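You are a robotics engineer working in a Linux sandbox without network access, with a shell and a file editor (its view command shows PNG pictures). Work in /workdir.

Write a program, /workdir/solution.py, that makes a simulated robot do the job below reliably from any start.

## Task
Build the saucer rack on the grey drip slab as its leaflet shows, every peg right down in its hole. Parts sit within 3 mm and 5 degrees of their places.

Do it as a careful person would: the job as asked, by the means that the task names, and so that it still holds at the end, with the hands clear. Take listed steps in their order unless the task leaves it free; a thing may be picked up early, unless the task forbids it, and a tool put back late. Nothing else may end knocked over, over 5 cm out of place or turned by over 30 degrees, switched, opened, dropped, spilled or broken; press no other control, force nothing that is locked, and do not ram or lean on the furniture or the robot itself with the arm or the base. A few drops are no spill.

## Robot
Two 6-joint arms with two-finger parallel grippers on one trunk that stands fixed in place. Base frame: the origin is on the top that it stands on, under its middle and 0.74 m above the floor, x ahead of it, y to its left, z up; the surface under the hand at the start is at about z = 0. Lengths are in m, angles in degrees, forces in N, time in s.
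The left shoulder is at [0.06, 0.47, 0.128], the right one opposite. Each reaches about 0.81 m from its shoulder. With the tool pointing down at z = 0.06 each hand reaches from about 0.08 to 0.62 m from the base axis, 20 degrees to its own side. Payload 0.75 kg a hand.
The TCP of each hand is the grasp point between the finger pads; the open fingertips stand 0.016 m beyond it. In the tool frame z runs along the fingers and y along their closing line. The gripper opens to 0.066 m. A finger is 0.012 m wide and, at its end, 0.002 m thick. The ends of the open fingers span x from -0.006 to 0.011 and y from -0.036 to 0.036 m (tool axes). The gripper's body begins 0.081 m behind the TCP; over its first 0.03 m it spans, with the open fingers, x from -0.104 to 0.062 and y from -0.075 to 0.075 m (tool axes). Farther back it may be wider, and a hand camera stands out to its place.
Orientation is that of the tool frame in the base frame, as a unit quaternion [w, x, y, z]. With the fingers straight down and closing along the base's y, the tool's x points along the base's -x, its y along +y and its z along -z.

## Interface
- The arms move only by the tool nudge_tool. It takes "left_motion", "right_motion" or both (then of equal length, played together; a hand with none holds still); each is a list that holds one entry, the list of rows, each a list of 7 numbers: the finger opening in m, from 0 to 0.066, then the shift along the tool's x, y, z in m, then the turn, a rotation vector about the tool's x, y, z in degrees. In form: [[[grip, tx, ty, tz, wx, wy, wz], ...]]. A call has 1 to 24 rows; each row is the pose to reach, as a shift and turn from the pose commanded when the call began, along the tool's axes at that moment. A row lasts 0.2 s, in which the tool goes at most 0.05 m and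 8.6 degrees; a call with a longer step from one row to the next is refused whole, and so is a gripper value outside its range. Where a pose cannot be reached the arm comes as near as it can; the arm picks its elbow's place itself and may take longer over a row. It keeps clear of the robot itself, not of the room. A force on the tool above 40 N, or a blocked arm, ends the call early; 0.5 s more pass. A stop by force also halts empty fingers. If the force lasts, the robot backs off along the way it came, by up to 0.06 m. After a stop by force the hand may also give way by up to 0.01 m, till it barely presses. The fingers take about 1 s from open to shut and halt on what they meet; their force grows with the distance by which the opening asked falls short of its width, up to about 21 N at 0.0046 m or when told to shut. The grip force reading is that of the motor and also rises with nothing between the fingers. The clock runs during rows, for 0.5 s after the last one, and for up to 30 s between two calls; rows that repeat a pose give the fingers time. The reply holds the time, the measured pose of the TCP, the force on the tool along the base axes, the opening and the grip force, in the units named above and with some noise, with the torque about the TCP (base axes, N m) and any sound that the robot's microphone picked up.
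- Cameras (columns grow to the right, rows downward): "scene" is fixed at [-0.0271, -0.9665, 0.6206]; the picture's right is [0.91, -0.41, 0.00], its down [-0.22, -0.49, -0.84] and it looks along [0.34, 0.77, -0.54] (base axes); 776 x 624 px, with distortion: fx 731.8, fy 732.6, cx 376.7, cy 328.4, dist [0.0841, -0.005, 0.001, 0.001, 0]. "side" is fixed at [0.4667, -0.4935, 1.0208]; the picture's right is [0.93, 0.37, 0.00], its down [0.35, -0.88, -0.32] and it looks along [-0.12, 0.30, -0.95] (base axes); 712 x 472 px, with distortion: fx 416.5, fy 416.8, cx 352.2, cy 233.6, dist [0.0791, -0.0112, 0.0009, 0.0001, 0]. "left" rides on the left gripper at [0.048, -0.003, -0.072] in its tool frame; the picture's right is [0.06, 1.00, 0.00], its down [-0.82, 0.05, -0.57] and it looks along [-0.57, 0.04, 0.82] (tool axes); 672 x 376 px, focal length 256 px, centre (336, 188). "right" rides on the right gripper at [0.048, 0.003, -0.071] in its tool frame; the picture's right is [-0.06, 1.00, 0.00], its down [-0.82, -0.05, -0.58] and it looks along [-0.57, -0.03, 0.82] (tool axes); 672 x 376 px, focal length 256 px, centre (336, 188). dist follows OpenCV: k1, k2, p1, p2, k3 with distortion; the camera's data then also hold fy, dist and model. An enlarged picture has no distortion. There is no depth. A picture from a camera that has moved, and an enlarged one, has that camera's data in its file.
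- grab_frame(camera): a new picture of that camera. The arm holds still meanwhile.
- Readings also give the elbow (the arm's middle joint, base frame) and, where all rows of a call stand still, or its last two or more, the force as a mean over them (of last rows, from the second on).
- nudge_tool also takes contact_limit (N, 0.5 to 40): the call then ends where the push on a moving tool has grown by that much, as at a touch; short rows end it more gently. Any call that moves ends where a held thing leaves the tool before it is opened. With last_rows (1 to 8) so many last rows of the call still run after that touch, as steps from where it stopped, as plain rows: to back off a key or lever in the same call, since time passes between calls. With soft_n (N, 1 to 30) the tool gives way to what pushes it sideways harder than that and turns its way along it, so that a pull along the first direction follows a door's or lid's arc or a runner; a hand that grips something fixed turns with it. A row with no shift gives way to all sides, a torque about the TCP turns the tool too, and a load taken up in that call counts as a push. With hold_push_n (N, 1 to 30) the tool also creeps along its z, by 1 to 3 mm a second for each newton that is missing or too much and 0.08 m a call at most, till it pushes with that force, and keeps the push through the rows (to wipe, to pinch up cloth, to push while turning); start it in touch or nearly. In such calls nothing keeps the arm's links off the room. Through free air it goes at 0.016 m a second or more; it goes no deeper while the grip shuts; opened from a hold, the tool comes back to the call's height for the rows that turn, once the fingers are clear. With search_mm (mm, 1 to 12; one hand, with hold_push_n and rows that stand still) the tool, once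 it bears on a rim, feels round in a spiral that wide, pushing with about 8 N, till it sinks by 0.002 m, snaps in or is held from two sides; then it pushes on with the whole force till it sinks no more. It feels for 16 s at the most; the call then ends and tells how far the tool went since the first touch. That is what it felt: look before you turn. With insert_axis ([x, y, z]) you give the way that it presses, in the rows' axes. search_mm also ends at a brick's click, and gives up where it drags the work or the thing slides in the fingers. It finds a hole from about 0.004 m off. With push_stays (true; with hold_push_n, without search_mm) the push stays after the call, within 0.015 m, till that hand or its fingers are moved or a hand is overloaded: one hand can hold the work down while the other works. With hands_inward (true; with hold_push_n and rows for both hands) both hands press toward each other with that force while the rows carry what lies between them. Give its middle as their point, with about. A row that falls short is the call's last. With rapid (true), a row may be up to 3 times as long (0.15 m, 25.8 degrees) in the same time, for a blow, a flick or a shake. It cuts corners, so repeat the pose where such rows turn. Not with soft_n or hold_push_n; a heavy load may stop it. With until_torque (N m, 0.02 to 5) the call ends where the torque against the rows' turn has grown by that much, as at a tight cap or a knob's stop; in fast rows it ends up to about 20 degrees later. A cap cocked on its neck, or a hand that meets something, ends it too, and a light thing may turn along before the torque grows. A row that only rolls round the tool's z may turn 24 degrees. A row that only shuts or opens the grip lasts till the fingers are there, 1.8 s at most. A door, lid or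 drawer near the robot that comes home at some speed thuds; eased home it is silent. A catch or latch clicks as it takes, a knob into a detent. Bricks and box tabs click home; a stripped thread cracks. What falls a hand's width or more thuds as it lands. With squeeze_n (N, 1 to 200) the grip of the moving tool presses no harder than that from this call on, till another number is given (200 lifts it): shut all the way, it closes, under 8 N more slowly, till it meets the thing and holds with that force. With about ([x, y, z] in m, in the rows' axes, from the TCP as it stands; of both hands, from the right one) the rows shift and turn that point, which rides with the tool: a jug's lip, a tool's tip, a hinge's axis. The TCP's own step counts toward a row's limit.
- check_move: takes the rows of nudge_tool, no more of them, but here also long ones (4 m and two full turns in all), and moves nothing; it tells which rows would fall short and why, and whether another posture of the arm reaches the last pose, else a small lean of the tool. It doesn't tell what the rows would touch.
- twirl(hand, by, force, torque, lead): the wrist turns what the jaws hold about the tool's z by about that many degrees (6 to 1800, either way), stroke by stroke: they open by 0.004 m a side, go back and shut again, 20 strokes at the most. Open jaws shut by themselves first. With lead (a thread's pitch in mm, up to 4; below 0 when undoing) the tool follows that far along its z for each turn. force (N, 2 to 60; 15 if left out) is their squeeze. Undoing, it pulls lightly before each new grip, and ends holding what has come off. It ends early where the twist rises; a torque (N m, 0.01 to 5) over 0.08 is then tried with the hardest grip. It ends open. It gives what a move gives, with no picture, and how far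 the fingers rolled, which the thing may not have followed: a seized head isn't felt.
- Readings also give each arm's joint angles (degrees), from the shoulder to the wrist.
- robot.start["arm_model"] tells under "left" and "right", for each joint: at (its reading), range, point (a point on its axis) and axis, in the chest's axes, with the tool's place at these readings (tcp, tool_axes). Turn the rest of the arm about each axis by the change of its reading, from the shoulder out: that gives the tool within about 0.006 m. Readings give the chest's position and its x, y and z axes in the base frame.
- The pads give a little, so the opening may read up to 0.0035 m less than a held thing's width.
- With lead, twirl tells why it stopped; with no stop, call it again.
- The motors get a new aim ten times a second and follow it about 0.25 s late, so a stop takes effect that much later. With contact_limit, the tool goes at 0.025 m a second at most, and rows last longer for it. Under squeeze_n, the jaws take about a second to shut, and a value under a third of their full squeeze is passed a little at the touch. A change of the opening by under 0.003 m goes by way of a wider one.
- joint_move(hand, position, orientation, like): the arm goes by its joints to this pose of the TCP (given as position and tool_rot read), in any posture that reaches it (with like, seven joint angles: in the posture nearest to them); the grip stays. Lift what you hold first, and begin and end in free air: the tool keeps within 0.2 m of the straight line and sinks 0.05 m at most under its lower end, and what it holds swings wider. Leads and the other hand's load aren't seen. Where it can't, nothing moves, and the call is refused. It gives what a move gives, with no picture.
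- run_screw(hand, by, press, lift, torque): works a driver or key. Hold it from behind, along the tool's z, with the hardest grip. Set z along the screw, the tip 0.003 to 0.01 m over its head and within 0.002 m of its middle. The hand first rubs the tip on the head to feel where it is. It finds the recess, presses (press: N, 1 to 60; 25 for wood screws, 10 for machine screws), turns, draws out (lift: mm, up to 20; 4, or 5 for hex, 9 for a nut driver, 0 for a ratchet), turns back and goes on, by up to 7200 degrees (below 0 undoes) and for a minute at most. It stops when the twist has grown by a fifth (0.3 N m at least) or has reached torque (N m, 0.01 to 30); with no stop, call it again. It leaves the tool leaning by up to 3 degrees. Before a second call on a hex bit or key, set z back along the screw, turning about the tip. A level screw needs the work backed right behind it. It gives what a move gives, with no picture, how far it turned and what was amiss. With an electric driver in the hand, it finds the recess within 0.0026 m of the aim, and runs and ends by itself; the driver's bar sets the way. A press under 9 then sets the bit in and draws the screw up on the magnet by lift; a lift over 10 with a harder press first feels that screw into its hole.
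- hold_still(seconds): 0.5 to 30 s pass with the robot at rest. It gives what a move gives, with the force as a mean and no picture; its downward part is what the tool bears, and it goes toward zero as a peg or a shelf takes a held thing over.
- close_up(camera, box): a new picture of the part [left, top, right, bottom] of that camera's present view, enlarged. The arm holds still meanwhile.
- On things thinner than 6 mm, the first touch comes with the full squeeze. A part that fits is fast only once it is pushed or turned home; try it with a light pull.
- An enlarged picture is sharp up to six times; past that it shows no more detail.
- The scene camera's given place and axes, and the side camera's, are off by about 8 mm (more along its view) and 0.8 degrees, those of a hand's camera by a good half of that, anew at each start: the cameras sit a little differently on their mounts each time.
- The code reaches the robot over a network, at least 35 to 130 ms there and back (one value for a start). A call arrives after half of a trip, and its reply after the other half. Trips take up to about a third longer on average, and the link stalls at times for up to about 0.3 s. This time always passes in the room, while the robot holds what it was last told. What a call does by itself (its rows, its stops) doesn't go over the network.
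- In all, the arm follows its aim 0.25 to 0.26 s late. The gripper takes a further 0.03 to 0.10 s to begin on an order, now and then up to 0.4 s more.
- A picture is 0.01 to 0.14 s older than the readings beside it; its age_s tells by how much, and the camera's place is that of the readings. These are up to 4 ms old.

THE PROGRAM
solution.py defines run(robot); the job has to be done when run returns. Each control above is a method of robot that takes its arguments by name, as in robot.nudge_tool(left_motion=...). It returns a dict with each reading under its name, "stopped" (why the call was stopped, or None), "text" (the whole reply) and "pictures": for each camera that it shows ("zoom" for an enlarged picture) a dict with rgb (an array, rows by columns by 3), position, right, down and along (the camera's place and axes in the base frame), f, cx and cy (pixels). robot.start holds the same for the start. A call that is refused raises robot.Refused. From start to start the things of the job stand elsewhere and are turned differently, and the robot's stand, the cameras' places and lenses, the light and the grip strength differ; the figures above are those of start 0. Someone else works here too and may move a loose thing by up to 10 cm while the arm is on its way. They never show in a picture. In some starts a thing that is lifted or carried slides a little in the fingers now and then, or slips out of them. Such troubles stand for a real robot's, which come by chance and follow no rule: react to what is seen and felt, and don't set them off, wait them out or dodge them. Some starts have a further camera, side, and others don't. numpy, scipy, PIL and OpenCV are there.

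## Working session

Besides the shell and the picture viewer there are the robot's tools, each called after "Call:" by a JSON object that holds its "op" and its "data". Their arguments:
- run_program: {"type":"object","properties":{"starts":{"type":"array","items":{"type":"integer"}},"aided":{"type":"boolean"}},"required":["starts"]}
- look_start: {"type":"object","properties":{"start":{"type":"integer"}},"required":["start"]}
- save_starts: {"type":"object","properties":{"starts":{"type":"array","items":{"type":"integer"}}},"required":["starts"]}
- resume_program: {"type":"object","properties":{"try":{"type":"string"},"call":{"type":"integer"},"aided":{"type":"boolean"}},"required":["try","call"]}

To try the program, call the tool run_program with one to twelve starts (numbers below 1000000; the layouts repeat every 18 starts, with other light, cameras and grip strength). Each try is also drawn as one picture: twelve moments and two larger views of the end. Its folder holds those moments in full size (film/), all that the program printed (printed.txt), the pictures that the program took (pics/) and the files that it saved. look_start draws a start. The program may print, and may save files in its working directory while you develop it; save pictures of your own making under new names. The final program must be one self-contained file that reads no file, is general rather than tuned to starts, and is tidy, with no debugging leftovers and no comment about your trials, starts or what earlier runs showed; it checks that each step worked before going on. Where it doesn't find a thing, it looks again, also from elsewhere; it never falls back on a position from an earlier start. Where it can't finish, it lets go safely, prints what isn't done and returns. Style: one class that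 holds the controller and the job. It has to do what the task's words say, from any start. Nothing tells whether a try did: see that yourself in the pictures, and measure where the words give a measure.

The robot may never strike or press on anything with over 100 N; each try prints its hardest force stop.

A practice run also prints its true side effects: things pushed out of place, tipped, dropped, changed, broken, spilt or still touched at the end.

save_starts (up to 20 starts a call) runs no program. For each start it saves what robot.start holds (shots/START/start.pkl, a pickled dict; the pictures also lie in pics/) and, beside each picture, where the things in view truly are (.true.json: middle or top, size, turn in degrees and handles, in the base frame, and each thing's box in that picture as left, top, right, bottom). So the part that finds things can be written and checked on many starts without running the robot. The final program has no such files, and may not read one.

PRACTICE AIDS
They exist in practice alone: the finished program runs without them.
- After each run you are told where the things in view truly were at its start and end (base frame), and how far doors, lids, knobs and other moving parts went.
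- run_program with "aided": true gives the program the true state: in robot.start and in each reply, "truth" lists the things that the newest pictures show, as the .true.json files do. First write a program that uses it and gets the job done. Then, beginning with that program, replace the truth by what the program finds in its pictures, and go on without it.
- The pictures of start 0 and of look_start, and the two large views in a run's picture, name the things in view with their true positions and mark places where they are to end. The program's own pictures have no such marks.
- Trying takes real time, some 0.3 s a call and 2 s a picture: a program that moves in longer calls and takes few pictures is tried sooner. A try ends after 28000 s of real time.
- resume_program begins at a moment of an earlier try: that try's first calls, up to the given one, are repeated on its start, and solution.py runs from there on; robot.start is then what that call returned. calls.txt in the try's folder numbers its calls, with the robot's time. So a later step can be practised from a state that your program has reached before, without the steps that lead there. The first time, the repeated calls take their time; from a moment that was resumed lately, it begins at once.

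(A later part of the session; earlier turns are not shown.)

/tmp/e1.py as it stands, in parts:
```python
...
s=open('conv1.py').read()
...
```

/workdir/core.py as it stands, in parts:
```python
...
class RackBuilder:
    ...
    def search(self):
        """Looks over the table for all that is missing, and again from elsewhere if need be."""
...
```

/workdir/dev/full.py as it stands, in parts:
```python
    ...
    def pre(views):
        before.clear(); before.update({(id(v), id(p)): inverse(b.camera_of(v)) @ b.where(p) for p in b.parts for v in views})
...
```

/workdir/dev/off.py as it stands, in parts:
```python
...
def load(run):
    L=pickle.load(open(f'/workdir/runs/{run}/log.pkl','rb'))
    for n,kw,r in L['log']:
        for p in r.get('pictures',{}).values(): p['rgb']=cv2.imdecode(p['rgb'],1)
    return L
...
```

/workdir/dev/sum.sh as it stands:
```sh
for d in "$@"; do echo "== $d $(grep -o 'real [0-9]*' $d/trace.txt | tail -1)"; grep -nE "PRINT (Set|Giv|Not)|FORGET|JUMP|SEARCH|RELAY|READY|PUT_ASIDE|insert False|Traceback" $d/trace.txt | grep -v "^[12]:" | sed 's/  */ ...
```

```bash
cd /workdir; N=24 bash dev/sum.sh runs/015_*; cat > dev/final.py <<'EOF'
"""errors of the parts at the end of runs, by the last truth"""
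import pickle,sys,numpy as np
for run in sys.argv[1:]:
    L=pickle.load(open(f'{run}/log.pkl','rb'))['log']; n=int(run.split('start')[1])%18; y0=-0.25 if n in (2,5,16) else -0.3 if n==17 else -0.2
    T={}
    for nm,kw,r in [l for l in L if l[0]=='grab_frame'][-3:]:
        tr=r['truth']; tr=tr['things'] if isinstance(tr,dict) else tr
        for t in tr: T[t['name'],tuple(np.round(t['centre'],2))]=t
    sl=[t['centre'] for t in T.values() if t['name']=='drip slab']
    print(run,sl[:1],[(np.round((np.array(t['centre'])-(0.281,y0-0.116,0.052))*1e3,1).tolist(),t['tilt']) for t in T.values() if t['name']=='teaspoon holder'])
EOF
python3 dev/final.py runs/01[0135]_*
```

```text
== runs/015_start126 real 1308
47: 42.5 c25 FORGET cup#10 [479.3 -502.0 0.0]
48: 42.5 c25 FORGET bar#12 [163.9 -258.0 0.0]
181: 129.7 c60 PRINT Setback: the rail has left the fingers.
184: 132.8 c62 FORGET rail#8 [361.4 -171.6 41.9]
186: 136.7 c64 SEARCH real 216
607: 558.4 c363 insert False [0.0 0.0] feet [1.0 2.3 17.9]
694: 648.9 c427 PRINT Setback: the bar has left the fingers.
697: 652.0 c429 FORGET bar#11 [375.7 -417.2 150.9]
699: 655.5 c431 SEARCH real 948
828: 824.2 c522 PRINT Setback: the cup has left the fingers.
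831: 827.3 c524 FORGET cup#23 [277.4 -309.4 36.7]
833: 831.2 c526 SEARCH real 1172
== runs/015_start128 real 1500
86: 84.9 c37 PRINT Setback: the rail has left the fingers.
89: 88.1 c39 FORGET rail#9 [406.8 -237.9 34.2]
91: 88.9 c40 SEARCH real 136
147: 171.0 c78 PRINT Setback: the rail has left the fingers.
150: 174.2 c80 FORGET rail#23 [329.1 -219.9 43.2]
152: 178.2 c82 SEARCH real 219
207: 253.9 c118 slip gain 81.4 [0.0 0.0 21.0 -0.0 -3.0 -0.0] JUMP
210: 256.1 c119 PRINT Setback: the right arm was stopped: stopped in row 1 (right hand): the held thing left the tool; the command
213: 259.3 c121 FORGET rail#24 [251.9 -215.2 19.6]
215: 263.3 c123 SEARCH real 295
510: 561.1 c313 insert False [0.0 0.0] feet [0.8 1.4 17.6]
530: 576.0 c327 insert False [-0.4 -0.7] feet [0.5 1.2 17.5]
552: 594.3 c343 insert False [-0.5 -0.8] feet [1.7 1.9 18.4]
572: 609.3 c357 insert False [-1.6 -0.8] feet [-0.8 2.1 18.3]
664: 702.1 c426 slip gain 5.6 [0.0 -0.0 3.0 0.0 0.0 0.0] JUMP
753: 787.0 c489 insert False [0.0 0.0] feet [0.6 1.9 18.0]
876: 914.9 c579 PRINT Setback: the bar has left the fingers.
879: 918.1 c581 FORGET bar#11 [301.1 -89.8 153.6]
881: 921.7 c583 SEARCH real 1216
962:1027.2 c639 RELAY real 1341
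965:1027.2 c639 PRINT Setback: no bar is within reach.
969:1033.0 c642 RELAY real 1346
972:1033.0 c642 PRINT Setback: no bar is within reach.
975:1036.4 c644 SEARCH real 1348
== runs/015_start131 real 1420
85: 77.6 c34 slip gain 5.4 [-0.0 0.0 -3.0 0.0 -5.0 -0.0] JUMP
90: 84.3 c35 PRINT Setback: the rail has left the fingers.
93: 87.5 c37 FORGET rail#8 [247.5 -212.6 42.6]
95: 91.4 c39 SEARCH real 144
132: 135.4 c63 FORGET rail#23 [179.0 -226.4 -0.0]
178: 135.4 c63 RELAY real 240
227: 183.1 c73 PUT_ASIDE real 271
232: 193.6 c77 FORGET rail#24 [418.6 -457.6 6.9]
234: 196.0 c78 SEARCH real 283
579: 553.7 c323 insert False [0.0 0.0] feet [2.0 1.7 16.6]
706: 678.0 c415 slip gain 27.2 [-4.0 -0.0 -5.0 0.0 -14.0 0.0] JUMP
787: 761.0 c473 PRINT Setback: the bar has left the fingers.
790: 764.1 c475 FORGET bar#12 [388.5 -389.1 161.0]
792: 767.5 c477 SEARCH real 1088
900: 912.5 c555 slip gain 7.3 [2.0 0.0 -2.0 0.0 0.0 0.0] JUMP
922: 939.4 c569 PRINT Setback: the cup has left the fingers.
925: 942.5 c571 FORGET cup#10 [304.9 -467.6 35.2]
927: 946.5 c573 SEARCH real 1303
== runs/015_start134 real 2356
128: 124.7 c62 PRINT Setback: the rail has left the fingers.
131: 127.8 c64 FORGET rail#8 [368.6 -201.3 42.4]
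133: 131.7 c66 SEARCH real 196
198: 218.6 c110 insert False [0.0 0.0] feet [0.5 1.2 12.7 1.0 1.2 13.0]
510: 524.9 c335 insert False [0.0 0.0] feet [-0.2 0.5 16.3]
573: 583.1 c381 insert False [0.0 0.0] feet [2.2 2.2 18.2]
635: 641.9 c427 insert False [0.0 0.0] feet [1.0 1.8 18.0]
643: 648.4 c432 slip gain 6.0 [-6.0 0.0 -0.0 -0.0 -13.0 -0.0] JUMP
743: 756.0 c507 insert False [0.0 0.0] feet [1.0 1.6 11.2 -0.2 1.6 0.4]
776: 793.7 c530 FORGET bar#12 [233.0 -454.8 -0.0]
778: 793.7 c530 PRINT Setback: the bar is not where it should be.
781: 799.4 c533 SEARCH real 1148
833: 870.6 c566 PRINT Setback: the bar has left the fingers.
836: 873.7 c568 FORGET bar#24 [279.7 -198.6 162.1]
838: 877.0 c570 SEARCH real 1227
960:1015.4 c634 PRINT Setback: the cup has left the fingers.
963:1018.5 c636 FORGET cup#10 [366.3 -361.7 40.2]
965:1022.5 c638 SEARCH real 1389
1036:1119.9 c685 PRINT Setback: no cup is within reach.
1039:1136.3 c687 SEARCH real 1507
1110:1232.8 c734 PRINT Setback: no cup is within reach.
1113:1250.1 c736 SEARCH real 1629
1184:1346.5 c783 PRINT Setback: no cup is within reach.
1187:1364.6 c785 SEARCH real 1746
== runs/015_start137 real 1837
118: 125.9 c60 PRINT Setback: the rail has left the fingers.
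121: 129.1 c62 FORGET rail#9 [327.7 -160.4 43.9]
123: 133.2 c64 SEARCH real 202
515: 566.7 c348 slip gain 5.2 [4.0 0.0 19.0 0.0 0.0 0.0] JUMP
588: 643.8 c402 slip gain 9.6 [2.0 0.0 18.0 -0.0 -3.0 -0.0] JUMP
628: 690.1 c430 PRINT Setback: the bar has left the fingers.
631: 693.4 c432 FORGET bar#11 [302.2 -35.7 159.1]
633: 696.8 c434 SEARCH real 954
670: 739.8 c457 FORGET bar#24 [435.4 -133.9 0.0]
710: 739.8 c457 RELAY real 1021
761: 787.0 c469 PUT_ASIDE real 1062
766: 796.2 c472 FORGET bar#25 [418.6 -343.4 11.0]
768: 798.6 c473 SEARCH real 1075
805: 842.5 c496 FORGET bar#26 [425.7 -331.4 -0.0]
845: 842.5 c496 RELAY real 1144
896: 889.3 c508 PUT_ASIDE real 1181
901: 897.6 c511 FORGET bar#27 [449.9 -344.0 10.8]
903: 900.1 c512 SEARCH real 1191
940: 944.4 c535 FORGET bar#28 [454.2 -331.7 0.0]
980: 944.4 c535 RELAY real 1258
1030: 988.1 c546 PUT_ASIDE real 1290
1035: 996.9 c549 FORGET bar#29 [423.3 -312.8 9.2]
1037: 999.4 c550 SEARCH real 1301
1074:1043.8 c573 FORGET bar#30 [416.9 -305.6 0.0]
== runs/015_start140 real 1348
81: 73.2 c28 FORGET rail#9 [384.1 -232.0 -0.0]
83: 73.2 c28 PRINT Setback: the rail is not where it should be.
86: 79.0 c31 SEARCH real 141
140: 154.4 c65 PRINT Setback: the rail has left the fingers.
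143: 157.6 c67 FORGET rail#23 [246.3 -159.7 45.0]
145: 161.5 c69 SEARCH real 219
209: 247.5 c112 insert False [0.0 0.0] feet [-1.1 -1.6 13.5 -0.9 -1.6 13.6]
676: 708.0 c448 PRINT Setback: the bar has left the fingers.
679: 711.2 c450 FORGET bar#12 [400.6 -312.0 167.6]
681: 714.5 c452 SEARCH real 972
806: 873.0 c539 PRINT Setback: the cup has left the fingers.
809: 876.1 c541 FORGET cup#10 [291.6 -398.5 39.3]
811: 880.0 c543 SEARCH real 1174
873: 959.0 c584 insert False [0.0 0.0] feet [0.5 0.2 5.4]
891: 976.4 c596 insert False [-0.3 -0.1] feet [0.9 0.3 5.1]
== runs/015_start141 real 1378
93: 89.3 c36 PRINT Setback: the rail has left the fingers.
96: 92.4 c38 FORGET rail#9 [346.3 -134.2 46.3]
98: 96.4 c40 SEARCH real 161
171: 190.1 c90 RELAY real 259
195: 198.3 c91 READY_LEFT real 268
728: 767.3 c484 PRINT Setback: the bar has left the fingers.
731: 770.4 c486 FORGET bar#11 [474.5 -467.4 161.2]
733: 773.8 c488 SEARCH real 1054
775: 830.6 c514 FORGET bar#25 [475.9 -482.5 -0.0]
777: 830.6 c514 PRINT Setback: the bar is not where it should be.
780: 836.3 c517 SEARCH real 1119
870: 956.3 c580 PRINT Setback: the cup has left the fingers.
873: 959.4 c582 FORGET cup#10 [256.3 -368.8 38.6]
875: 963.3 c584 SEARCH real 1263
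== runs/015_start143 real 1660
87: 87.9 c37 PRINT Setback: the rail has left the fingers.
90: 91.2 c39 FORGET rail#9 [238.7 -256.1 43.2]
92: 95.2 c41 SEARCH real 142
129: 140.4 c64 FORGET rail#23 [363.6 -251.5 0.0]
163: 140.4 c64 RELAY real 228
200: 189.2 c74 PRINT Setback: the right arm was stopped: stopped in row 8 (right hand): the held thing left the tool; the commande
203: 192.4 c76 FORGET rail#24 [369.7 -256.1 44.1]
205: 196.5 c78 SEARCH real 265
242: 241.8 c101 FORGET rail#25 [352.7 -251.5 0.0]
368: 371.6 c173 insert False [0.0 0.0] feet [1.5 2.0 18.4]
716: 717.3 c424 slip gain 5.2 [-0.0 -0.0 0.0 0.0 -1.0 0.0] JUMP
761: 766.2 c455 PRINT Setback: the bar has left the fingers.
764: 769.4 c457 FORGET bar#11 [295.8 -145.1 155.4]
766: 773.1 c459 SEARCH real 1055
814: 841.7 c491 PRINT Setback: the right arm was stopped: stopped in row 8 (right hand): the held thing left the tool; the command
817: 844.9 c493 FORGET bar#27 [387.2 -257.7 32.5]
819: 849.0 c495 SEARCH real 1130
943:1019.6 c584 PRINT Setback: the cup has left the fingers.
946:1022.9 c586 FORGET cup#10 [422.2 -454.1 63.2]
948:1027.0 c588 SEARCH real 1330
985:1070.4 c611 FORGET cup#29 [429.9 -544.6 -0.0]
1046:1148.2 c642 FORGET cup#30 [273.1 -408.5 11.9]
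1047:1148.2 c642 SEARCH real 1464
1093:1194.0 c665 RELAY real 1519
runs/010_start38 [] [([0.0, -1.0, 0.0], 0)]
runs/010_start41 [] [([0.0, -1.0, 0.0], 0)]
runs/010_start46 [[0.281, -0.2, 0.013]] [([0.0, -1.0, 0.0], 0)]
runs/010_start51 [] [([0.0, 0.0, 0.0], 0)]
runs/011_start54 [[0.281, -0.2, 0.013]] [([0.0, -1.0, 0.0], 0)]
runs/011_start55 [[0.281, -0.2, 0.013]] [([-1.0, -1.0, 0.0], 0)]
runs/011_start57 [[0.281, -0.2, 0.013]] [([-1.0, -1.0, 0.0], 0)]
runs/011_start58 [[0.281, -0.2, 0.013]] [([0.0, -1.0, 0.0], 0)]
runs/011_start60 [[0.281, -0.2, 0.013]] [([0.0, -1.0, 0.0], 0)]
runs/011_start62 [[0.281, -0.2, 0.013]] [([0.0, -1.0, 0.0], 0)]
runs/011_start63 [] [([157.0, -93.0, -12.0], 0)]
runs/011_start66 [[0.281, -0.2, 0.013]] [([-1.0, -1.0, 0.0], 0)]
runs/013_start100 [[0.281, -0.2, 0.013]] [([0.0, -1.0, 0.0], 0)]
runs/013_start101 [[0.281, -0.2, 0.013]] [([0.0, -1.0, 0.0], 0)]
runs/013_start102 [[0.281, -0.2, 0.013]] [([-1.0, -1.0, 0.0], 0)]
runs/013_start104 [] [([-12.0, -172.0, -12.0], 0)]
runs/013_start106 [[0.281, -0.25, 0.013]] [([1.0, -1.0, 0.0], 0)]
runs/013_start107 [] [([0.0, -1.0, 0.0], 0)]
runs/013_start67 [[0.281, -0.2, 0.013]] [([-1.0, -1.0, 0.0], 0)]
runs/013_start90 [] [([-128.0, 40.0, -12.0], 0)]
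runs/013_start94 [[0.281, -0.2, 0.013]] [([0.0, -1.0, 0.0], 0)]
runs/013_start97 [[0.281, -0.2, 0.013]] [([-1.0, -2.0, 0.0], 0)]
runs/015_start126 [[0.281, -0.2, 0.013]] [([0.0, -1.0, 0.0], 0)]
runs/015_start128 [] [([-43.0, -100.0, -12.0], 0)]
runs/015_start131 [[0.281, -0.25, 0.013]] [([0.0, -3.0, 0.0], 0)]
runs/015_start134 [[0.281, -0.2, 0.013]] [([186.0, 1.0, -765.0], 90)]
runs/015_start137 [[0.281, -0.2, 0.013]] [([0.0, -2.0, 0.0], 0)]
runs/015_start140 [[0.281, -0.2, 0.013]] [([0.0, -1.0, 0.0], 0)]
runs/015_start141 [[0.281, -0.2, 0.013]] [([1.0, -1.0, 0.0], 0)]
runs/015_start143 [[0.281, -0.3, 0.013]] [([0.0, -1.0, 0.0], 0)]
```

```bash
cd /workdir; grep -c "insert False" runs/01[0135]_*/trace.txt | tr '\n' ' '; echo; sed -n 470,600p runs/015_start128/trace.txt | grep -v "slip gain" | cut -c1-190
```

```text
runs/010_start38/trace.txt:0 runs/010_start41/trace.txt:0 runs/010_start46/trace.txt:4 runs/010_start51/trace.txt:6 runs/011_start54/trace.txt:2 runs/011_start55/trace.txt:3 runs/011_start57/trace.txt:4 runs/011_start58/trace.txt:0 runs/011_start60/trace.txt:1 runs/011_start62/trace.txt:7 runs/011_start63/trace.txt:1 runs/011_start66/trace.txt:1 runs/013_start100/trace.txt:3 runs/013_start101/trace.txt:0 runs/013_start102/trace.txt:2 runs/013_start104/trace.txt:1 runs/013_start106/trace.txt:1 runs/013_start107/trace.txt:0 runs/013_start67/trace.txt:0 runs/013_start90/trace.txt:4 runs/013_start94/trace.txt:1 runs/013_start97/trace.txt:6 runs/015_start126/trace.txt:1 runs/015_start128/trace.txt:5 runs/015_start131/trace.txt:1 runs/015_start134/trace.txt:5 runs/015_start137/trace.txt:0 runs/015_start140/trace.txt:3 runs/015_start141/trace.txt:0 runs/015_start143/trace.txt:1 
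 520.7 c284      look107 zoom HELD 1.00/37 d[-0.0 0.0 0.0 -0.0 0.0 0.0] sd[0.6 0.3 0.5 0.2 0.6 0.7]
 520.7 c284    insert True [0.0 0.0] feet [0.4 0.9 -0.1]
 523.3 c285      PUSH z76 err [0.0 0.7 -0.2] [0.0 -0.1 0.1] F [2.9 2.1 -1.4] gap 8.4
 524.9 c286      grip 0.022 gap 21.6 0.1
 526.9 c287      go z120 err [-0.4 -0.5 -1.6] [-0.0 0.1 -0.1] F [-0.1 -0.6 -3.0] gap 21.6
 526.9 c288      look108  
 526.9 c288    plan right short peg#17 slab#5 0.26
 526.9 c288    plan right short peg#18 slab#5 0.57
 526.9 c288    plan right short peg#21 slab#5 1.25
 526.9 c288  PICK right short peg#17 [213.2 33.4 5.9] pitch 0 [0.0 0.0 56.0] yaw 30 cost 0.3 real 627
 531.5 c289      travel right [215.0 34.5 117.9] err [0.2 -1.0 -3.9] gap 21.6
 531.5 c290      look109  slab#5 0.00/17 d[0.6 0.7 -0.0]; tall peg#14 0.64/39 d[0.2 -1.7 -0.0]
 533.4 c291      go z103 err [-0.4 1.0 -3.7] [-0.4 -0.2 0.2] F [2.5 5.6 0.4] gap 21.6
 533.4 c292      look110  slab#5 0.00/17 d[-0.1 -0.2 -0.4]
 535.9 c293      go z73 err [2.0 0.2 0.4] [0.3 -0.2 -0.1] F [-1.2 1.4 1.7] gap 21.6
 537.5 c294      go z73 err [0.9 1.5 2.0] [0.6 -0.0 0.0] F [-1.0 -2.3 0.5] gap 21.6
 539.1 c295      go z73 err [1.3 -2.4 -0.7] [-0.6 -0.3 0.0] F [1.6 1.7 1.4] gap 21.6
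 540.7 c296      go z73 err [0.4 1.8 1.8] [0.3 -0.1 0.0] F [-1.2 -5.5 -2.0] gap 21.6
 542.3 c297      grip 0.0 gap 8.4 32.8
 544.5 c298      go z110 err [0.3 -1.5 -2.6] [-0.7 0.0 -0.0] F [-0.5 0.3 -2.1] gap 8.4
 544.5 c299      look111  HELD 1.00/85 d[-0.0 -0.0 0.4 -0.1 0.0 -0.0] sd[0.2 0.2 0.6 0.1 0.2 0.7]; slab#5 0.00/17 d[0.1 0.4 -0.1]
 544.5 c300      look112 zoom HELD 0.99/255 d[-0.1 0.0 0.4 -0.0 -0.1 -0.0] sd[0.2 0.1 0.4 0.1 0.1 0.7]; tall peg#14 0.00/45 d[0.0 -0.1 -0.1]
 544.5 c300  PLACE right short peg slab#5 [250.2 -175.1 12.2]
 548.8 c301      travel right [268.8 -175.3 133.3] err [0.9 0.2 2.8] gap 8.4
 548.8 c302      look113  HELD 1.00/86 d[0.0 -0.0 -0.1 -0.0 -0.1 -0.0] sd[0.2 0.1 0.5 0.1 0.2 0.7]
 548.8 c303      look114 zoom HELD 0.99/255 d[-0.1 0.0 0.1 0.0 0.1 0.0] sd[0.2 0.1 0.4 0.1 0.1 0.7]
 551.7 c304      go z114 err [1.9 0.0 -1.6] [0.0 0.1 -0.1] F [0.9 0.2 1.5] gap 8.4
 551.7 c305      look115  HELD 0.97/38 d[-0.1 0.1 -0.2 0.1 -0.0 0.0] sd[0.4 0.2 0.4 0.1 0.4 0.7]
 551.7 c306      look116 zoom HELD 0.95/124 d[-0.2 -0.0 0.2 -0.0 0.2 -0.0] sd[0.3 0.1 0.4 0.1 0.3 0.7]
 554.2 c307      go z101 err [-1.5 -0.1 -0.4] [0.1 0.2 -0.0] F [0.6 0.4 1.3] gap 8.4
 555.8 c308      go z101 err [-1.0 -1.8 -1.1] [-0.4 0.1 -0.0] F [-0.6 -0.9 -0.4] gap 8.4
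 557.4 c309      go z101 err [-0.2 -0.4 0.2] [-0.1 -0.0 -0.0] F [-1.5 -2.7 -0.3] gap 8.4
 559.1 c310      go z101 err [-0.3 -0.3 0.3] [-0.1 -0.0 -0.0] F [1.0 0.4 -1.4] gap 8.4
 561.1 c311      PUSH z92 err [1.0 1.9 5.1] [0.5 -0.2 0.1] F [-1.1 -1.4 12.1] gap 8.4
 561.1 c312      look117  HELD 1.00/22 d[-0.3 -0.3 0.2 -0.2 0.2 0.0] sd[0.5 0.2 0.5 0.2 0.5 0.7]
 561.1 c313      look118 zoom HELD 0.94/78 d[-0.5 -0.4 0.1 -0.5 0.4 0.0] sd[0.4 0.2 0.4 0.1 0.5 0.7]
 561.1 c313    insert False [0.0 0.0] feet [0.8 1.4 17.6]
 561.1 c313  PRINT The short peg has not gone in; trying again.
 564.1 c314      go z136 err [-1.2 -1.4 3.1] [0.3 -0.1 -0.2] F [0.0 -0.1 -2.4] gap 8.4
 564.1 c315      look119  HELD 0.98/63 d[-0.3 0.2 -0.2 0.2 0.3 0.0] sd[0.5 0.2 0.5 0.1 0.5 0.7]
 564.1 c316      look120 zoom HELD 0.98/188 d[-0.4 0.0 -0.1 -0.0 0.5 0.0] sd[0.3 0.1 0.4 0.1 0.3 0.7]
 567.2 c317      travel right [268.1 -176.0 133.2] err [-0.3 -0.4 0.2] gap 8.4
 567.2 c318      look121  HELD 1.00/87 d[0.3 0.0 -0.1 0.0 -0.4 -0.0] sd[0.2 0.1 0.4 0.1 0.2 0.7]
 567.2 c319      look122 zoom HELD 0.99/259 d[-0.0 0.0 0.1 0.0 0.1 0.0] sd[0.2 0.1 0.4 0.1 0.1 0.7]
 569.9 c320      go z114 err [-0.3 0.6 -1.9] [0.2 -0.2 -0.1] F [0.9 0.0 1.6] gap 8.4
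 569.9 c321      look123  HELD 1.00/35 d[-0.1 0.1 -0.1 0.1 -0.0 0.0] sd[0.4 0.2 0.4 0.1 0.4 0.7]
 569.9 c322      look124 zoom HELD 0.96/116 d[-0.1 -0.0 0.1 -0.0 0.1 0.0] sd[0.3 0.1 0.4 0.1 0.3 0.7]
 572.4 c323      go z101 err [0.8 1.5 -0.5] [0.2 -0.1 0.1] F [-1.1 0.3 1.5] gap 8.4
 574.0 c324      go z101 err [0.1 0.3 0.3] [0.1 -0.1 -0.6] F [2.8 3.1 0.0] gap 8.4
 576.0 c325      PUSH z92 err [1.4 2.0 5.2] [0.2 -0.2 -0.4] F [-1.8 -2.1 10.7] gap 8.4
 576.0 c326      look125  HELD 1.00/24 d[-0.2 -0.2 0.2 -0.1 0.2 0.0] sd[0.5 0.2 0.4 0.2 0.5 0.8]
 576.0 c327      look126 zoom HELD 0.94/83 d[-0.3 -0.2 0.2 -0.3 0.3 0.0] sd[0.4 0.1 0.4 0.1 0.5 0.8]
 576.0 c327    insert False [-0.4 -0.7] feet [0.5 1.2 17.5]
 576.0 c327  PRINT The short peg has not gone in; trying again.
 579.0 c328      go z135 err [-0.4 -0.2 -1.6] [-0.5 0.2 -0.1] F [0.2 0.2 -2.3] gap 8.4
 579.0 c329      look127  HELD 0.97/62 d[-0.1 0.2 -0.1 0.2 0.2 0.0] sd[0.5 0.2 0.5 0.1 0.5 0.8]
 579.0 c330      look128 zoom HELD 0.97/185 d[-0.3 0.1 -0.1 0.1 0.4 0.0] sd[0.3 0.1 0.4 0.1 0.3 0.8]
 582.1 c331      travel right [267.9 -176.0 133.1] err [-0.8 0.3 -0.5] gap 8.4
 582.1 c332      look129  HELD 0.99/89 d[0.3 0.0 0.1 0.0 -0.3 -0.0] sd[0.2 0.1 0.4 0.1 0.2 0.8]
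 582.1 c333      look130 zoom HELD 0.99/261 d[-0.0 0.0 -0.0 0.0 0.0 0.0] sd[0.2 0.1 0.3 0.1 0.1 0.8]
 584.8 c334      go z114 err [0.9 0.1 3.0] [0.2 -0.2 0.2] F [2.6 4.0 0.6] gap 8.4
 584.8 c335      look131  HELD 1.00/49 d[-0.1 0.1 -0.2 0.1 0.0 -0.0] sd[0.4 0.2 0.4 0.1 0.4 0.8]
 584.8 c336      look132 zoom HELD 0.98/150 d[-0.1 0.0 0.1 0.0 0.1 0.0] sd[0.3 0.1 0.4 0.1 0.3 0.8]
 587.4 c337      go z101 err [-1.5 0.4 1.9] [0.2 0.1 0.0] F [0.3 0.4 2.0] gap 8.4
 589.0 c338      go z101 err [-1.4 -0.3 -1.2] [-0.4 0.4 0.1] F [-2.0 -2.0 -0.5] gap 8.4
 590.6 c339      go z101 err [-0.3 -1.0 -0.8] [-0.4 0.3 0.0] F [0.0 0.5 -1.6] gap 8.4
 592.3 c340      go z101 err [-0.0 1.4 0.8] [0.2 -0.2 -0.1] F [1.6 0.7 -0.8] gap 8.4
 594.3 c341      PUSH z92 err [2.2 2.5 6.3] [0.6 -0.5 0.0] F [-0.9 -0.3 15.0] gap 8.6
 594.3 c342      look133  HELD 1.00/33 d[-0.3 -0.3 0.2 -0.2 0.2 0.0] sd[0.5 0.2 0.4 0.2 0.5 0.8]
 594.3 c343      look134 zoom HELD 0.98/103 d[-0.3 -0.4 0.1 -0.4 0.3 -0.0] sd[0.4 0.1 0.4 0.1 0.4 0.8]
 594.3 c343    insert False [-0.5 -0.8] feet [1.7 1.9 18.4]
 594.3 c343  PRINT The short peg has not gone in; trying again.
 597.4 c344      go z136 err [-0.0 -1.4 -1.3] [-0.1 -0.0 -0.1] F [0.4 0.5 -2.9] gap 8.4
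 597.4 c345      look135  HELD 0.99/71 d[-0.1 0.3 -0.1 0.3 0.1 0.0] sd[0.5 0.2 0.4 0.1 0.5 0.8]
 597.4 c346      look136 zoom HELD 1.00/211 d[-0.2 0.1 -0.1 0.1 0.3 0.0] sd[0.2 0.1 0.4 0.1 0.2 0.8]
 600.4 c347      travel right [266.6 -176.0 133.2] err [0.2 -1.0 -0.4] gap 8.4
 600.4 c348      look137  HELD 1.00/90 d[0.2 0.1 -0.1 0.1 -0.2 -0.0] sd[0.2 0.1 0.4 0.1 0.2 0.8]
 600.4 c349      look138 zoom HELD 0.98/262 d[-0.0 0.0 0.1 0.0 0.0 0.0] sd[0.2 0.1 0.3 0.1 0.1 0.8]
 603.1 c350      go z114 err [2.2 1.5 2.1] [0.4 -0.4 0.3] F [2.2 2.5 0.0] gap 8.4
 603.1 c351      look139  HELD 0.92/51 d[-0.1 0.1 -0.1 0.1 0.1 0.0] sd[0.4 0.2 0.4 0.1 0.4 0.8]
 603.1 c352      look140 zoom HELD 0.97/155 d[-0.1 0.0 -0.1 0.0 0.1 0.0] sd[0.3 0.1 0.4 0.1 0.3 0.8]
 605.7 c353      go z101 err [1.0 1.2 0.1] [0.2 -0.0 0.4] F [0.4 -0.7 1.6] gap 8.4
 607.3 c354      go z101 err [-0.3 0.2 1.2] [0.2 -0.4 -0.1] F [1.4 2.6 -0.2] gap 8.4
 609.3 c355      PUSH z92 err [0.5 2.2 5.9] [0.5 -0.2 0.0] F [-1.5 -1.9 11.5] gap 8.4
 609.3 c356      look141  HELD 1.00/24 d[-0.1 -0.0 0.1 0.0 0.1 0.0] sd[0.5 0.2 0.4 0.2 0.5 0.8]
 609.3 c357      look142 zoom HELD 0.98/83 d[-0.2 0.0 0.2 0.0 0.1 0.0] sd[0.4 0.1 0.4 0.1 0.5 0.8]
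 609.3 c357    insert False [-1.6 -0.8] feet [-0.8 2.1 18.3]
 609.3 c357  PRINT The short peg has not gone in; trying again.
 612.5 c358      go z136 err [0.0 -0.3 0.8] [-0.3 0.2 -0.5] F [-0.4 0.2 -2.1] gap 8.4
 612.5 c359      look143  HELD 0.97/68 d[-0.2 0.1 -0.1 0.1 0.2 0.0] sd[0.5 0.2 0.4 0.1 0.5 0.8]
 612.5 c360      look144 zoom HELD 0.98/198 d[-0.1 0.1 -0.1 0.1 0.2 0.0] sd[0.3 0.1 0.4 0.1 0.3 0.8]
 615.6 c361      travel right [268.4 -176.0 133.2] err [1.3 -0.1 0.2] gap 8.4
 615.6 c362      look145  HELD 1.00/90 d[0.5 -0.0 -0.0 0.0 -0.5 -0.0] sd[0.2 0.1 0.4 0.1 0.2 0.8]
 615.6 c363      look146 zoom HELD 0.99/263 d[-0.0 0.0 0.1 0.0 0.0 0.0] sd[0.2 0.1 0.3 0.1 0.1 0.8]
 618.5 c364      go z114 err [-0.0 1.1 0.4] [0.4 -0.1 -0.1] F [2.2 2.5 -0.6] gap 8.4
 618.5 c365      look147  HELD 0.98/48 d[-0.2 0.0 -0.2 0.0 0.1 -0.0] sd[0.4 0.2 0.4 0.1 0.4 0.8]
 618.5 c366      look148 zoom HELD 0.93/149 d[-0.1 0.0 0.1 0.0 0.1 0.0] sd[0.3 0.1 0.4 0.1 0.3 0.8]; rail#25 0.15/124 d[0.0 -0.0 -0.0]
 621.2 c367      go z101 err [-0.7 1.6 0.4] [0.4 -0.1 0.0] F [0.0 0.6 1.9] gap 8.4
 622.8 c368      go z101 err [-0.5 0.4 -1.0] [-0.1 -0.0 0.1] F [-1.4 -0.9 1.4] gap 8.4
 624.6 c369      PUSH z92 err [0.2 0.7 1.0] [-0.1 -0.1 0.0] F [-0.4 -0.4 0.7] gap 8.4
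 624.6 c370      look149  HELD 1.00/23 d[-0.1 -0.0 0.2 -0.0 0.1 0.0] sd[0.5 0.2 0.4 0.2 0.5 0.8]
 624.6 c371      look150 zoom HELD 0.94/80 d[-0.3 -0.1 0.1 -0.1 0.2 -0.0] sd[0.4 0.1 0.4 0.1 0.5 0.8]
 627.4 c372      PUSH z77 err [1.0 1.1 3.1] [-0.1 -0.0 0.2] F [0.1 -1.0 11.6] gap 8.4
 627.4 c373      look151  HELD 0.90/10 d[-0.0 0.0 0.2 -0.0 0.1 0.0] sd[0.6 0.2 0.4 0.2 0.6 0.8]
 627.4 c374      look152 zoom HELD 0.91/44 d[-0.3 -0.3 0.1 -0.3 0.2 -0.0] sd[0.6 0.2 0.4 0.2 0.6 0.8]
 627.4 c374    insert True [0.4 -0.8] feet [0.9 0.1 0.6]
 629.8 c375      PUSH z80 err [0.7 -0.5 1.8] [-0.0 0.1 0.2] F [2.1 3.7 0.0] gap 8.4
 631.4 c376      grip 0.022 gap 22.4 0.1
 633.4 c377      go z126 err [-1.9 -1.3 -1.2] [-0.3 0.5 -0.1] F [-0.6 -0.6 -3.3] gap 22.4
 633.4 c378      look153  
```

```bash
cd /workdir; sed -n '1010,1200p' runs/015_start143/trace.txt | grep -vE "slip gain| try |plan " | cut -c1-170 | awk '!/look[0-9]+ +$/'
```

```text
1091.9 c612      travel right [435.8 -530.0 99.2] err [-2.0 4.1 -5.4] gap 65.5
1093.8 c614      go z83 err [0.6 1.3 0.2] [0.2 0.3 -0.1] F [0.3 -1.2 1.1] gap 65.5
1096.4 c616      go z35 err [0.6 0.9 0.1] [0.1 -0.1 0.3] F [0.3 0.3 1.5] gap 65.5
1098.0 c617      grip 0.0 gap 52.0 19.5
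1100.2 c618      go z69 err [-0.1 2.4 -3.0] [0.6 0.4 -0.4] F [-0.5 0.1 -2.0] gap 52.0
1100.2 c619      look252  HELD 1.00/168 d[0.1 0.3 0.2 0.3 -0.7 0.1] sd[0.3 0.2 0.1 0.2 0.1 0.9]
1100.2 c619  PLACE right cup slab#5 [272.8 -408.1 12.2]
1110.2 c621      travel right [270.8 -416.0 104.3] err [-0.8 1.7 2.2] gap 52.0
1110.2 c622      look253  HELD 0.99/152 d[-1.2 0.2 0.0 0.2 1.3 0.1] sd[0.3 0.2 0.1 0.2 0.1 0.9]; slab#5 0.23/35 d[-0.3 0.4 0.4]
1112.8 c623      go z104 err [-0.2 0.3 -2.3] [0.1 0.2 -0.3] F [0.2 0.7 0.9] gap 52.0
1112.8 c624      look254  HELD 0.94/171 d[-0.0 0.0 0.0 0.0 0.1 0.0] sd[0.3 0.2 0.1 0.2 0.1 1.0]; slab#5 0.07/42 d[0.1 0.2 -0.0]
1115.2 c625      go z91 err [0.4 -0.4 0.1] [0.1 0.5 -0.2] F [0.7 0.1 2.2] gap 52.0
1117.3 c626      PUSH z82 err [1.7 -1.5 0.6] [0.0 0.1 -0.6] F [0.4 -1.4 1.4] gap 51.8
1117.3 c627      look255  HELD 0.95/175 d[-1.6 0.7 0.5 0.6 1.0 0.2] sd[0.3 0.2 0.1 0.2 0.2 1.0]
1120.1 c628      PUSH z78 err [1.3 -1.0 2.3] [0.3 -0.2 -0.1] F [-1.6 -1.9 7.8] gap 51.7
1120.1 c629      look256  HELD 0.94/175 d[-1.2 0.3 0.2 0.3 1.1 0.1] sd[0.3 0.2 0.1 0.2 0.1 1.0]
1120.1 c629    insert True [0.0 0.0] feet [1.1 -1.9 -0.5]
1122.8 c630      PUSH z81 err [0.8 -0.6 0.1] [0.0 0.1 -0.0] F [1.8 -1.0 -0.6] gap 51.7
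1124.5 c631      grip 0.066 gap 65.7 0.1
1126.5 c632      go z126 err [0.7 -0.5 0.8] [0.1 -0.3 -0.0] F [0.3 0.5 -3.5] gap 65.7
1126.5 c633  INSPECT real 1444
1128.6 c634      grip 0.066 gap 65.7 0.1
1135.3 c636      travel right [240.7 -292.1 220.0] err [1.9 -3.2 -6.1] gap 65.7
1140.1 c638      travel right [270.7 -232.1 220.0] err [-0.1 -2.4 1.9] gap 65.7
1148.2 c641      travel right [270.7 -352.1 220.0] err [-0.9 2.6 0.8] gap 65.7
1148.2 c642    FORGET cup#30 [273.1 -408.5 11.9]
1148.2 c642  SEARCH real 1464
1151.5 c643      grip 0.066 gap 65.7 0.1
1156.5 c644      travel right [240.0 -210.0 310.0] err [0.5 -0.8 -1.2] gap 65.7
1159.8 c646      travel right [220.0 -50.0 280.0] err [2.1 2.5 -5.2] gap 65.7
1163.2 c648      travel right [330.0 -40.0 270.0] err [-1.0 0.6 -2.5] gap 65.7
1166.4 c650      travel right [280.0 -150.0 270.0] err [-1.5 -0.8 2.4] gap 65.7
1169.4 c652      travel right [220.0 -300.0 280.0] err [-0.7 -2.3 0.9] gap 65.7
1174.2 c654      travel right [380.0 -140.0 270.0] err [3.7 0.8 -3.3] gap 65.7
1177.4 c656      travel right [380.0 -300.0 300.0] err [-2.4 0.9 2.2] gap 65.7
1180.6 c658      travel right [420.0 -480.0 300.0] err [-0.2 -0.1 -1.0] gap 65.7
1185.4 c660      travel right [270.0 -330.0 300.0] err [-3.0 -3.5 0.4] gap 65.7
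1190.2 c662      travel right [270.0 -470.0 300.0] err [0.7 2.6 -0.9] gap 65.7
1194.0 c664      travel right [170.0 -220.0 300.0] err [3.0 -0.4 -2.6] gap 65.7
1194.0 c665    CASE 6 11 ['cup']
1194.0 c665      look264  slab#5 0.47/15 d[-0.2 -0.0 -0.1]
1194.0 c665    NEW cup#31 in None [273.4 -408.8 91.2 179.0 -13.2 -0.5]
1194.0 c665      look264  slab#5 0.47/15 d[0.0 0.0 0.1]
1194.0 c665  RELAY real 1519
1194.0 c665  PICK right cup#31 [273.5 -409.0 90.3] pitch 45 [0.0 -0.0 18.0] yaw -75 cost 3.0 real 1524
1217.0 c667      travel right [270.9 -414.9 129.9] err [-1.9 1.7 -1.5] gap 65.7
1219.5 c669      go z115 err [-0.7 2.6 0.5] [0.1 0.0 0.4] F [-0.2 0.5 2.5] gap 65.7
1222.1 c671      go z82 err [0.1 0.3 0.5] [0.1 -0.2 -0.1] F [0.4 0.1 1.8] gap 65.7
1224.0 c672      grip 0.0 gap 52.9 20.1
1226.2 c673      go z117 err [0.6 -0.3 0.9] [-0.2 -0.2 0.1] F [-0.6 -1.3 -3.1] gap 52.9
1226.2 c674      look274  HELD 0.80/173 d[-1.0 -0.6 -0.4 -0.9 0.5 0.3] sd[0.3 0.1 0.2 0.1 0.2 0.8]
1226.2 c674  PLACE right cup None [390.0 -410.0 27.0]
1240.6 c677      travel right [389.5 -401.4 48.0] err [-0.1 -1.6 0.1] gap 52.9
1240.6 c678      look275  HELD 0.97/241 d[0.2 0.3 -0.4 0.5 -0.6 -0.2] sd[0.3 0.1 0.2 0.1 0.1 0.8]; slab#5 0.00/25 d[-0.5 -0.0 0.6]; rail#26 0.17/18 d[0.5 -0.0 0.7]
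1243.0 c679      go z48 err [0.6 -0.9 -0.6] [0.0 0.1 -0.3] F [-0.8 -0.1 -2.4] gap 52.9
1243.0 c680      look276  HELD 0.98/240 d[0.1 0.2 -0.1 0.3 -0.2 -0.1] sd[0.3 0.1 0.2 0.1 0.1 0.8]; slab#5 0.00/22 d[-0.1 0.2 -0.1]; rail#26 0.12/17 d[0.1 -0.3 -0.1]
1245.5 c681      go z35 err [-0.3 -0.4 0.4] [0.1 -0.2 0.2] F [0.9 0.6 1.0] gap 52.9
1247.1 c682      PUSH z29 err [1.1 0.2 2.1] [0.2 -0.4 -0.1] F [-0.6 -2.2 5.3] gap 52.9
1247.1 c683      look277  HELD 0.94/240 d[-0.2 0.0 -0.1 0.0 0.7 -0.0] sd[0.3 0.1 0.2 0.1 0.1 0.8]; slab#5 0.00/22 d[0.2 0.1 -0.4]
1247.1 c683    insert True [0.0 0.0] feet [1.0 0.3 -0.4]
1249.4 c684      PUSH z32 err [0.1 1.4 -0.2] [-0.1 -0.2 0.0] F [-0.9 0.0 0.4] gap 52.9
1251.1 c685      grip 0.066 gap 66.0 0.1
1253.1 c686      go z77 err [-0.7 0.7 -0.7] [0.2 0.4 0.1] F [0.2 -0.1 -3.0] gap 66.0
1253.1 c687      look278  slab#5 0.15/53 d[-0.3 0.0 -0.2]; cup#31 1.00/252 d[0.3 6.2 2.2]
1253.1 c687  PICK right cup#31 [384.8 -408.2 26.7] pitch 45 [0.0 0.0 50.0] yaw 15 cost 3.6 real 1584
1262.0 c689      travel right [401.5 -348.9 89.8] err [0.7 -1.1 -3.2] gap 66.0
1262.0 c690      look279  slab#5 0.46/76 d[0.3 -0.2 -0.2]; rail#8 0.39/31 d[-0.3 0.2 -0.3]; cup#31 1.00/208 d[2.4 0.9 -0.8]
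1264.2 c691      go z74 err [0.5 -0.9 0.1] [-0.5 -0.1 0.2] F [3.8 3.3 -1.0] gap 66.0
1264.2 c692      look280  slab#5 0.48/83 d[-0.2 0.1 0.2]; rail#8 0.19/26 d[0.2 -0.1 0.1]
1266.8 c693      go z31 err [0.7 1.2 1.8] [0.1 -0.4 0.1] F [0.4 0.3 2.4] gap 66.0
1268.4 c694      go z31 err [-0.2 0.3 0.0] [0.0 -0.1 0.0] F [0.9 0.4 1.4] gap 66.0
1270.4 c695      grip 0.0 gap 52.9 19.8
1272.6 c696      go z66 err [0.6 1.1 -0.4] [0.4 0.1 0.0] F [1.1 0.6 -2.7] gap 52.9
1272.6 c697      look281  HELD 0.98/214 d[-1.6 -0.2 0.0 -0.3 0.4 -0.1] sd[0.3 0.2 0.1 0.1 0.1 0.8]; rail#8 0.00/16 d[0.0 0.1 0.1]
1272.6 c697  PLACE right cup slab#5 [273.7 -408.3 12.2]
1282.6 c699      travel right [271.4 -412.9 93.8] err [1.0 1.1 3.4] gap 52.9
1282.6 c700      look282  HELD 0.95/212 d[-0.4 0.1 -0.2 0.1 0.5 0.1] sd[0.2 0.1 0.1 0.1 0.1 0.8]
1285.2 c701      go z94 err [-0.9 -0.5 -1.8] [0.2 0.4 0.2] F [1.0 -1.4 1.3] gap 52.9
1285.2 c702      look283  HELD 0.86/211 d[0.0 -0.0 -0.0 -0.0 -0.1 -0.0] sd[0.2 0.1 0.1 0.1 0.1 0.8]
1287.8 c703      go z81 err [0.1 -0.2 1.1] [0.4 0.3 -0.4] F [0.0 -0.9 2.1] gap 52.9
1289.8 c704      PUSH z72 err [0.9 0.1 0.5] [0.2 -0.1 -0.0] F [-0.3 -1.9 1.2] gap 52.4
1289.8 c705      look284  HELD 0.03/211 d[-0.0 0.0 -0.0 -0.0 -0.0 0.0] sd[0.5 0.2 0.3 0.2 0.4 0.8]
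1289.8 c705      look284  HELD 1.00/211 d[-2.7 0.6 1.8 0.7 0.6 0.5] sd[0.3 0.2 0.1 0.1 0.1 1.3]
1292.8 c706      PUSH z67 err [1.2 0.5 2.2] [0.4 -0.1 0.2] F [-2.4 -2.1 6.6] gap 51.8
1292.8 c707      look285  HELD 0.99/209 d[-1.6 0.1 0.3 -0.1 0.9 -0.1] sd[0.2 0.1 0.1 0.1 0.1 1.3]
1292.8 c707    insert True [0.0 0.0] feet [0.5 -0.5 -0.4]
1295.4 c708      PUSH z70 err [0.8 -0.3 0.4] [-0.2 -0.0 -0.1] F [2.6 -1.7 -1.1] gap 51.8
1297.0 c709      grip 0.066 gap 65.8 0.0
1299.0 c710      go z115 err [-2.7 1.3 -0.9] [-0.1 -0.1 0.3] F [-1.3 -0.4 -2.7] gap 65.8
1299.0 c711  INSPECT real 1643
1301.1 c712      grip 0.066 gap 65.8 0.0
1306.0 c713      travel right [241.6 -292.3 220.0] err [1.3 -1.3 -0.6] gap 65.8
1310.8 c715      travel right [271.6 -232.3 220.0] err [0.4 -0.9 0.3] gap 65.8
1318.9 c718      travel right [271.6 -352.3 220.0] err [0.3 0.5 -1.5] gap 65.8
1318.9 c719  LET_GO real 1660
1318.9 c719  LET_GO real 1660
1318.9 c719  PRINT The rack is built.
1318.9 c719  end 0 slab [0. 0. 0. 0. 0. 0.]
1318.9 c719  end 1 pins [-0.  0.  0.  0.  0.  0.]
1318.9 c719  end 2 holder [-242.6  -69.3   -0.1   -0.1   -0.1  102.9]
1318.9 c719  end 3 rail [-36.2  40.5  11.6   0.2  -0.9 179.7]
1318.9 c719  end 4 bar [ 43.9  -0.4 111.2  -0.2   0.   89.9]
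1318.9 c719  end 5 tall peg [ 43.2 -39.6  11.9  -0.    0.   90. ]
1318.9 c719  end 6 tall peg [43.7 39.4 11.8 -0.  -0.1 90. ]
1318.9 c719  end 7 tall peg [-116.    40.7   11.9    0.     0.1   90. ]
```

```bash
cd /workdir; cat > dev/push1.py <<'EOF'
import re,glob,numpy as np,sys
np.set_printoptions(precision=2,suppress=True,linewidth=150)
V=lambda s:np.array([float(x) for x in s.split()])
rows=[]
for f in sorted(sum([glob.glob(f'/workdir/runs/{p}_*/trace.txt') for p in sys.argv[1:]],[])):
    kind=None; last=None; push=None; n=0
    for l in open(f):
        m=re.search(r'PLACE (\w+) (.*) (\S+) \[(.*)\]',l)
        if m: kind=m[2]; at=V(m[4]); push=None; first=True
        m=re.search(r' (go|PUSH) z(\S+) err \[(.*?)\] \[(.*?)\] F \[(.*?)\]',l)
        if m:
            if m[1]=='go': n=n+1 if last is not None and m[2]==z else 1; last=V(m[3]); z=m[2]; push=None
            elif push is None: push=V(m[3]); F=V(m[5]); pre=last; npre=n
        m=re.search(r'insert (\w+) \[(.*?)\] feet \[(.*?)\]',l)
        if m and kind and 'peg' in kind and push is not None:
            r=at[:2]-(60,-470); r/=np.linalg.norm(r); R=np.array([r,[-r[1],r[0]]]); off=V(m[2])
            rows.append([m[1]=='True',first,*(R@(pre[:2]+off)),pre[2],*(R@(push[:2]+off)),push[2],F[2],*(R@V(m[3])[:2]),npre,kind[0]=='t']); first=False
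A=np.array(rows,float)
print('ok first | pre rad tan z | push rad tan z | F | feet rad tan | n tall')
for ok in (1,0):
    S=A[(A[:,0]==ok)]; print(len(S)); print(S.mean(0)); print(S.std(0))
print(A[A[:,0]==0])
for lo,hi in ((-3,-.6),(-.6,-.2),(-.2,.2),(.2,.6),(.6,3)):
    for c,nm in ((2,'rad'),(3,'tan')):
        S=A[(A[:,c]>=lo)&(A[:,c]<hi)]; print(nm,lo,hi,len(S),f'{1-S[:,0].mean():.2f}',end=' | ')
    print()
EOF
python3 dev/push1.py 011 013 015
```

```text
ok first | pre rad tan z | push rad tan z | F | feet rad tan | n tall
256
[ 1.    0.88 -0.2   0.07 -0.07  0.01  0.07  0.19  1.65  0.59 -0.11  2.69  0.39]
[0.   0.33 0.65 0.44 0.85 0.58 0.51 0.86 0.89 0.6  0.59 1.27 0.49]
38
[ 0.    0.84  0.31  0.3   0.32  2.18 -0.36  5.11 10.43  1.77 -0.2   3.58  0.42]
[0.   0.36 0.93 0.66 1.11 1.04 0.79 0.89 2.68 1.38 0.89 0.85 0.49]
[[ 0.    1.    0.45 -0.22 -0.6   0.09 -0.18  4.6   8.6   0.67  0.23  4.    0.  ]
 [ 0.    1.    1.32  0.25  0.5   1.22  0.05  4.6   8.4   1.26 -0.17  4.    0.  ]
 [ 0.    0.   -0.86  0.48 -0.4   0.32 -0.26  4.    9.3   0.86  0.02  4.    0.  ]
 [ 0.    1.    0.23  0.73  2.8   4.01 -1.48  6.3  11.3   4.35 -1.39  4.    1.  ]
 [ 0.    1.    0.55  1.61  0.2   3.23 -0.67  5.5  11.3   3.18 -0.17  4.    0.  ]
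 [ 0.    1.    0.16  1.41  0.3   3.04  1.37  5.7   6.2   3.35  1.81  4.    1.  ]
 [ 0.    1.    0.5   0.33  0.3   2.64  0.18  4.7  10.2   1.25 -0.26  3.    1.  ]
 [ 0.    1.   -0.24  0.45 -1.1   1.5   0.08  4.8   7.9   1.22  0.11  4.    0.  ]
 [ 0.    1.    0.72 -0.08 -0.7   3.5  -0.68  5.8  12.1   3.09 -0.55  4.    0.  ]
 [ 0.    1.   -2.17 -0.55 -1.4   1.3  -1.16  5.3  11.3  -2.28  0.17  4.    1.  ]
 [ 0.    0.    0.1  -0.94  0.7   1.19 -0.67  5.    5.8   1.11 -0.26  4.    1.  ]
 [ 0.    1.   -0.92 -1.1  -1.    2.88 -1.56  4.6  13.6  -1.65 -1.3   4.    1.  ]
 [ 0.    0.    0.66  0.78 -0.4   4.1  -0.85  5.3  11.    3.46 -0.84  3.    1.  ]
 [ 0.    1.    0.    0.36  0.9   1.29 -1.07  4.2   7.7   1.49 -0.82  4.    0.  ]
 [ 0.    1.    0.83  0.56  0.8   3.25  0.62  5.5  11.3   1.95  1.09  4.    1.  ]
 [ 0.    1.    1.21 -0.15  0.3   1.7  -0.    5.    8.1   1.4  -0.5   4.    0.  ]
 [ 0.    1.    2.61 -0.25  1.8   2.16  0.05  6.5  11.9   3.16  0.01  4.    1.  ]
 [ 0.    1.    2.76 -0.3   4.7   2.26 -1.2   5.7  13.6   2.14 -1.39  4.    0.  ]
 [ 0.    1.   -0.07  0.19 -0.2   0.42 -0.59  1.7   1.4  -1.6  -2.69  2.    0.  ]
 [ 0.    1.    0.7  -0.07  0.5   2.03 -0.27  4.4  10.1   2.21 -0.64  4.    0.  ]
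 [ 0.    1.    0.27 -0.09  1.2   3.41 -2.09  5.4  11.3   3.32 -1.46  3.    0.  ]
 [ 0.    1.    2.22  0.83  1.4   2.92 -0.34  3.7  13.4   2.45 -0.72  4.    1.  ]
 [ 0.    1.    0.49 -0.07 -0.4   2.05 -1.05  5.7  12.9   1.31 -1.79  1.    0.  ]
 [ 0.    1.    0.48  0.37  0.    1.85 -0.35  6.   14.8   1.85 -0.21  3.    0.  ]
 [ 0.    1.   -0.03  0.22 -0.6   1.66  0.39  4.6  10.    1.08  0.    4.    0.  ]
 [ 0.    1.    0.09  0.7  -0.1   2.8   0.14  5.5  10.3   2.72  0.08  4.    0.  ]
 [ 0.    1.    0.22  0.54 -0.9   2.08  0.55  6.5  12.    2.44  0.57  4.    1.  ]
 [ 0.    1.    0.16 -0.36 -0.8   2.78 -1.05  5.4  10.5   2.51  0.04  4.    1.  ]
 [ 0.    1.   -0.41  0.09  0.3   2.14  0.19  5.1  12.1   1.61  0.09  4.    0.  ]
 [ 0.    0.   -0.5   0.04  0.3   1.63 -0.14  5.2  10.7   1.28  0.23  2.    0.  ]
 [ 0.    0.    0.23  0.75  0.8   2.35 -0.51  6.3  15.    2.52 -0.4   4.    0.  ]
 [ 0.    0.   -1.53  1.27  1.2   0.58  1.68  5.9  11.5   1.33  1.81  2.    0.  ]
 [ 0.    1.    0.51  1.34 -0.4   2.72  0.15  5.7  13.1   1.53  1.27  4.    1.  ]
 [ 0.    1.    0.04 -0.5   0.2   2.55 -0.02  3.8  10.6   2.6  -0.37  4.    0.  ]
 [ 0.    1.    0.3  -0.28  0.6   0.22  0.03  4.5   5.4   0.31  0.44  1.    1.  ]
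 [ 0.    1.    0.15  1.07  0.6   3.81 -2.03  5.2  10.6   3.11  0.19  4.    1.  ]
 [ 0.    1.    0.69  0.42 -0.    2.04 -0.61  5.4  10.    2.05 -0.16  4.    1.  ]
 [ 0.    1.   -0.34  1.77  0.7   3.11 -0.17  5.2  11.    2.48  0.33  4.    0.  ]]
rad -3 -0.6 57 0.07 | tan -3 -0.6 16 0.12 | 
rad -0.6 -0.2 64 0.06 | tan -0.6 -0.2 62 0.11 | 
rad -0.2 0.2 97 0.09 | tan -0.2 0.2 96 0.08 | 
rad 0.2 0.6 50 0.22 | tan 0.2 0.6 85 0.12 | 
rad 0.6 3 25 0.40 | tan 0.6 3 35 0.31 | 
```

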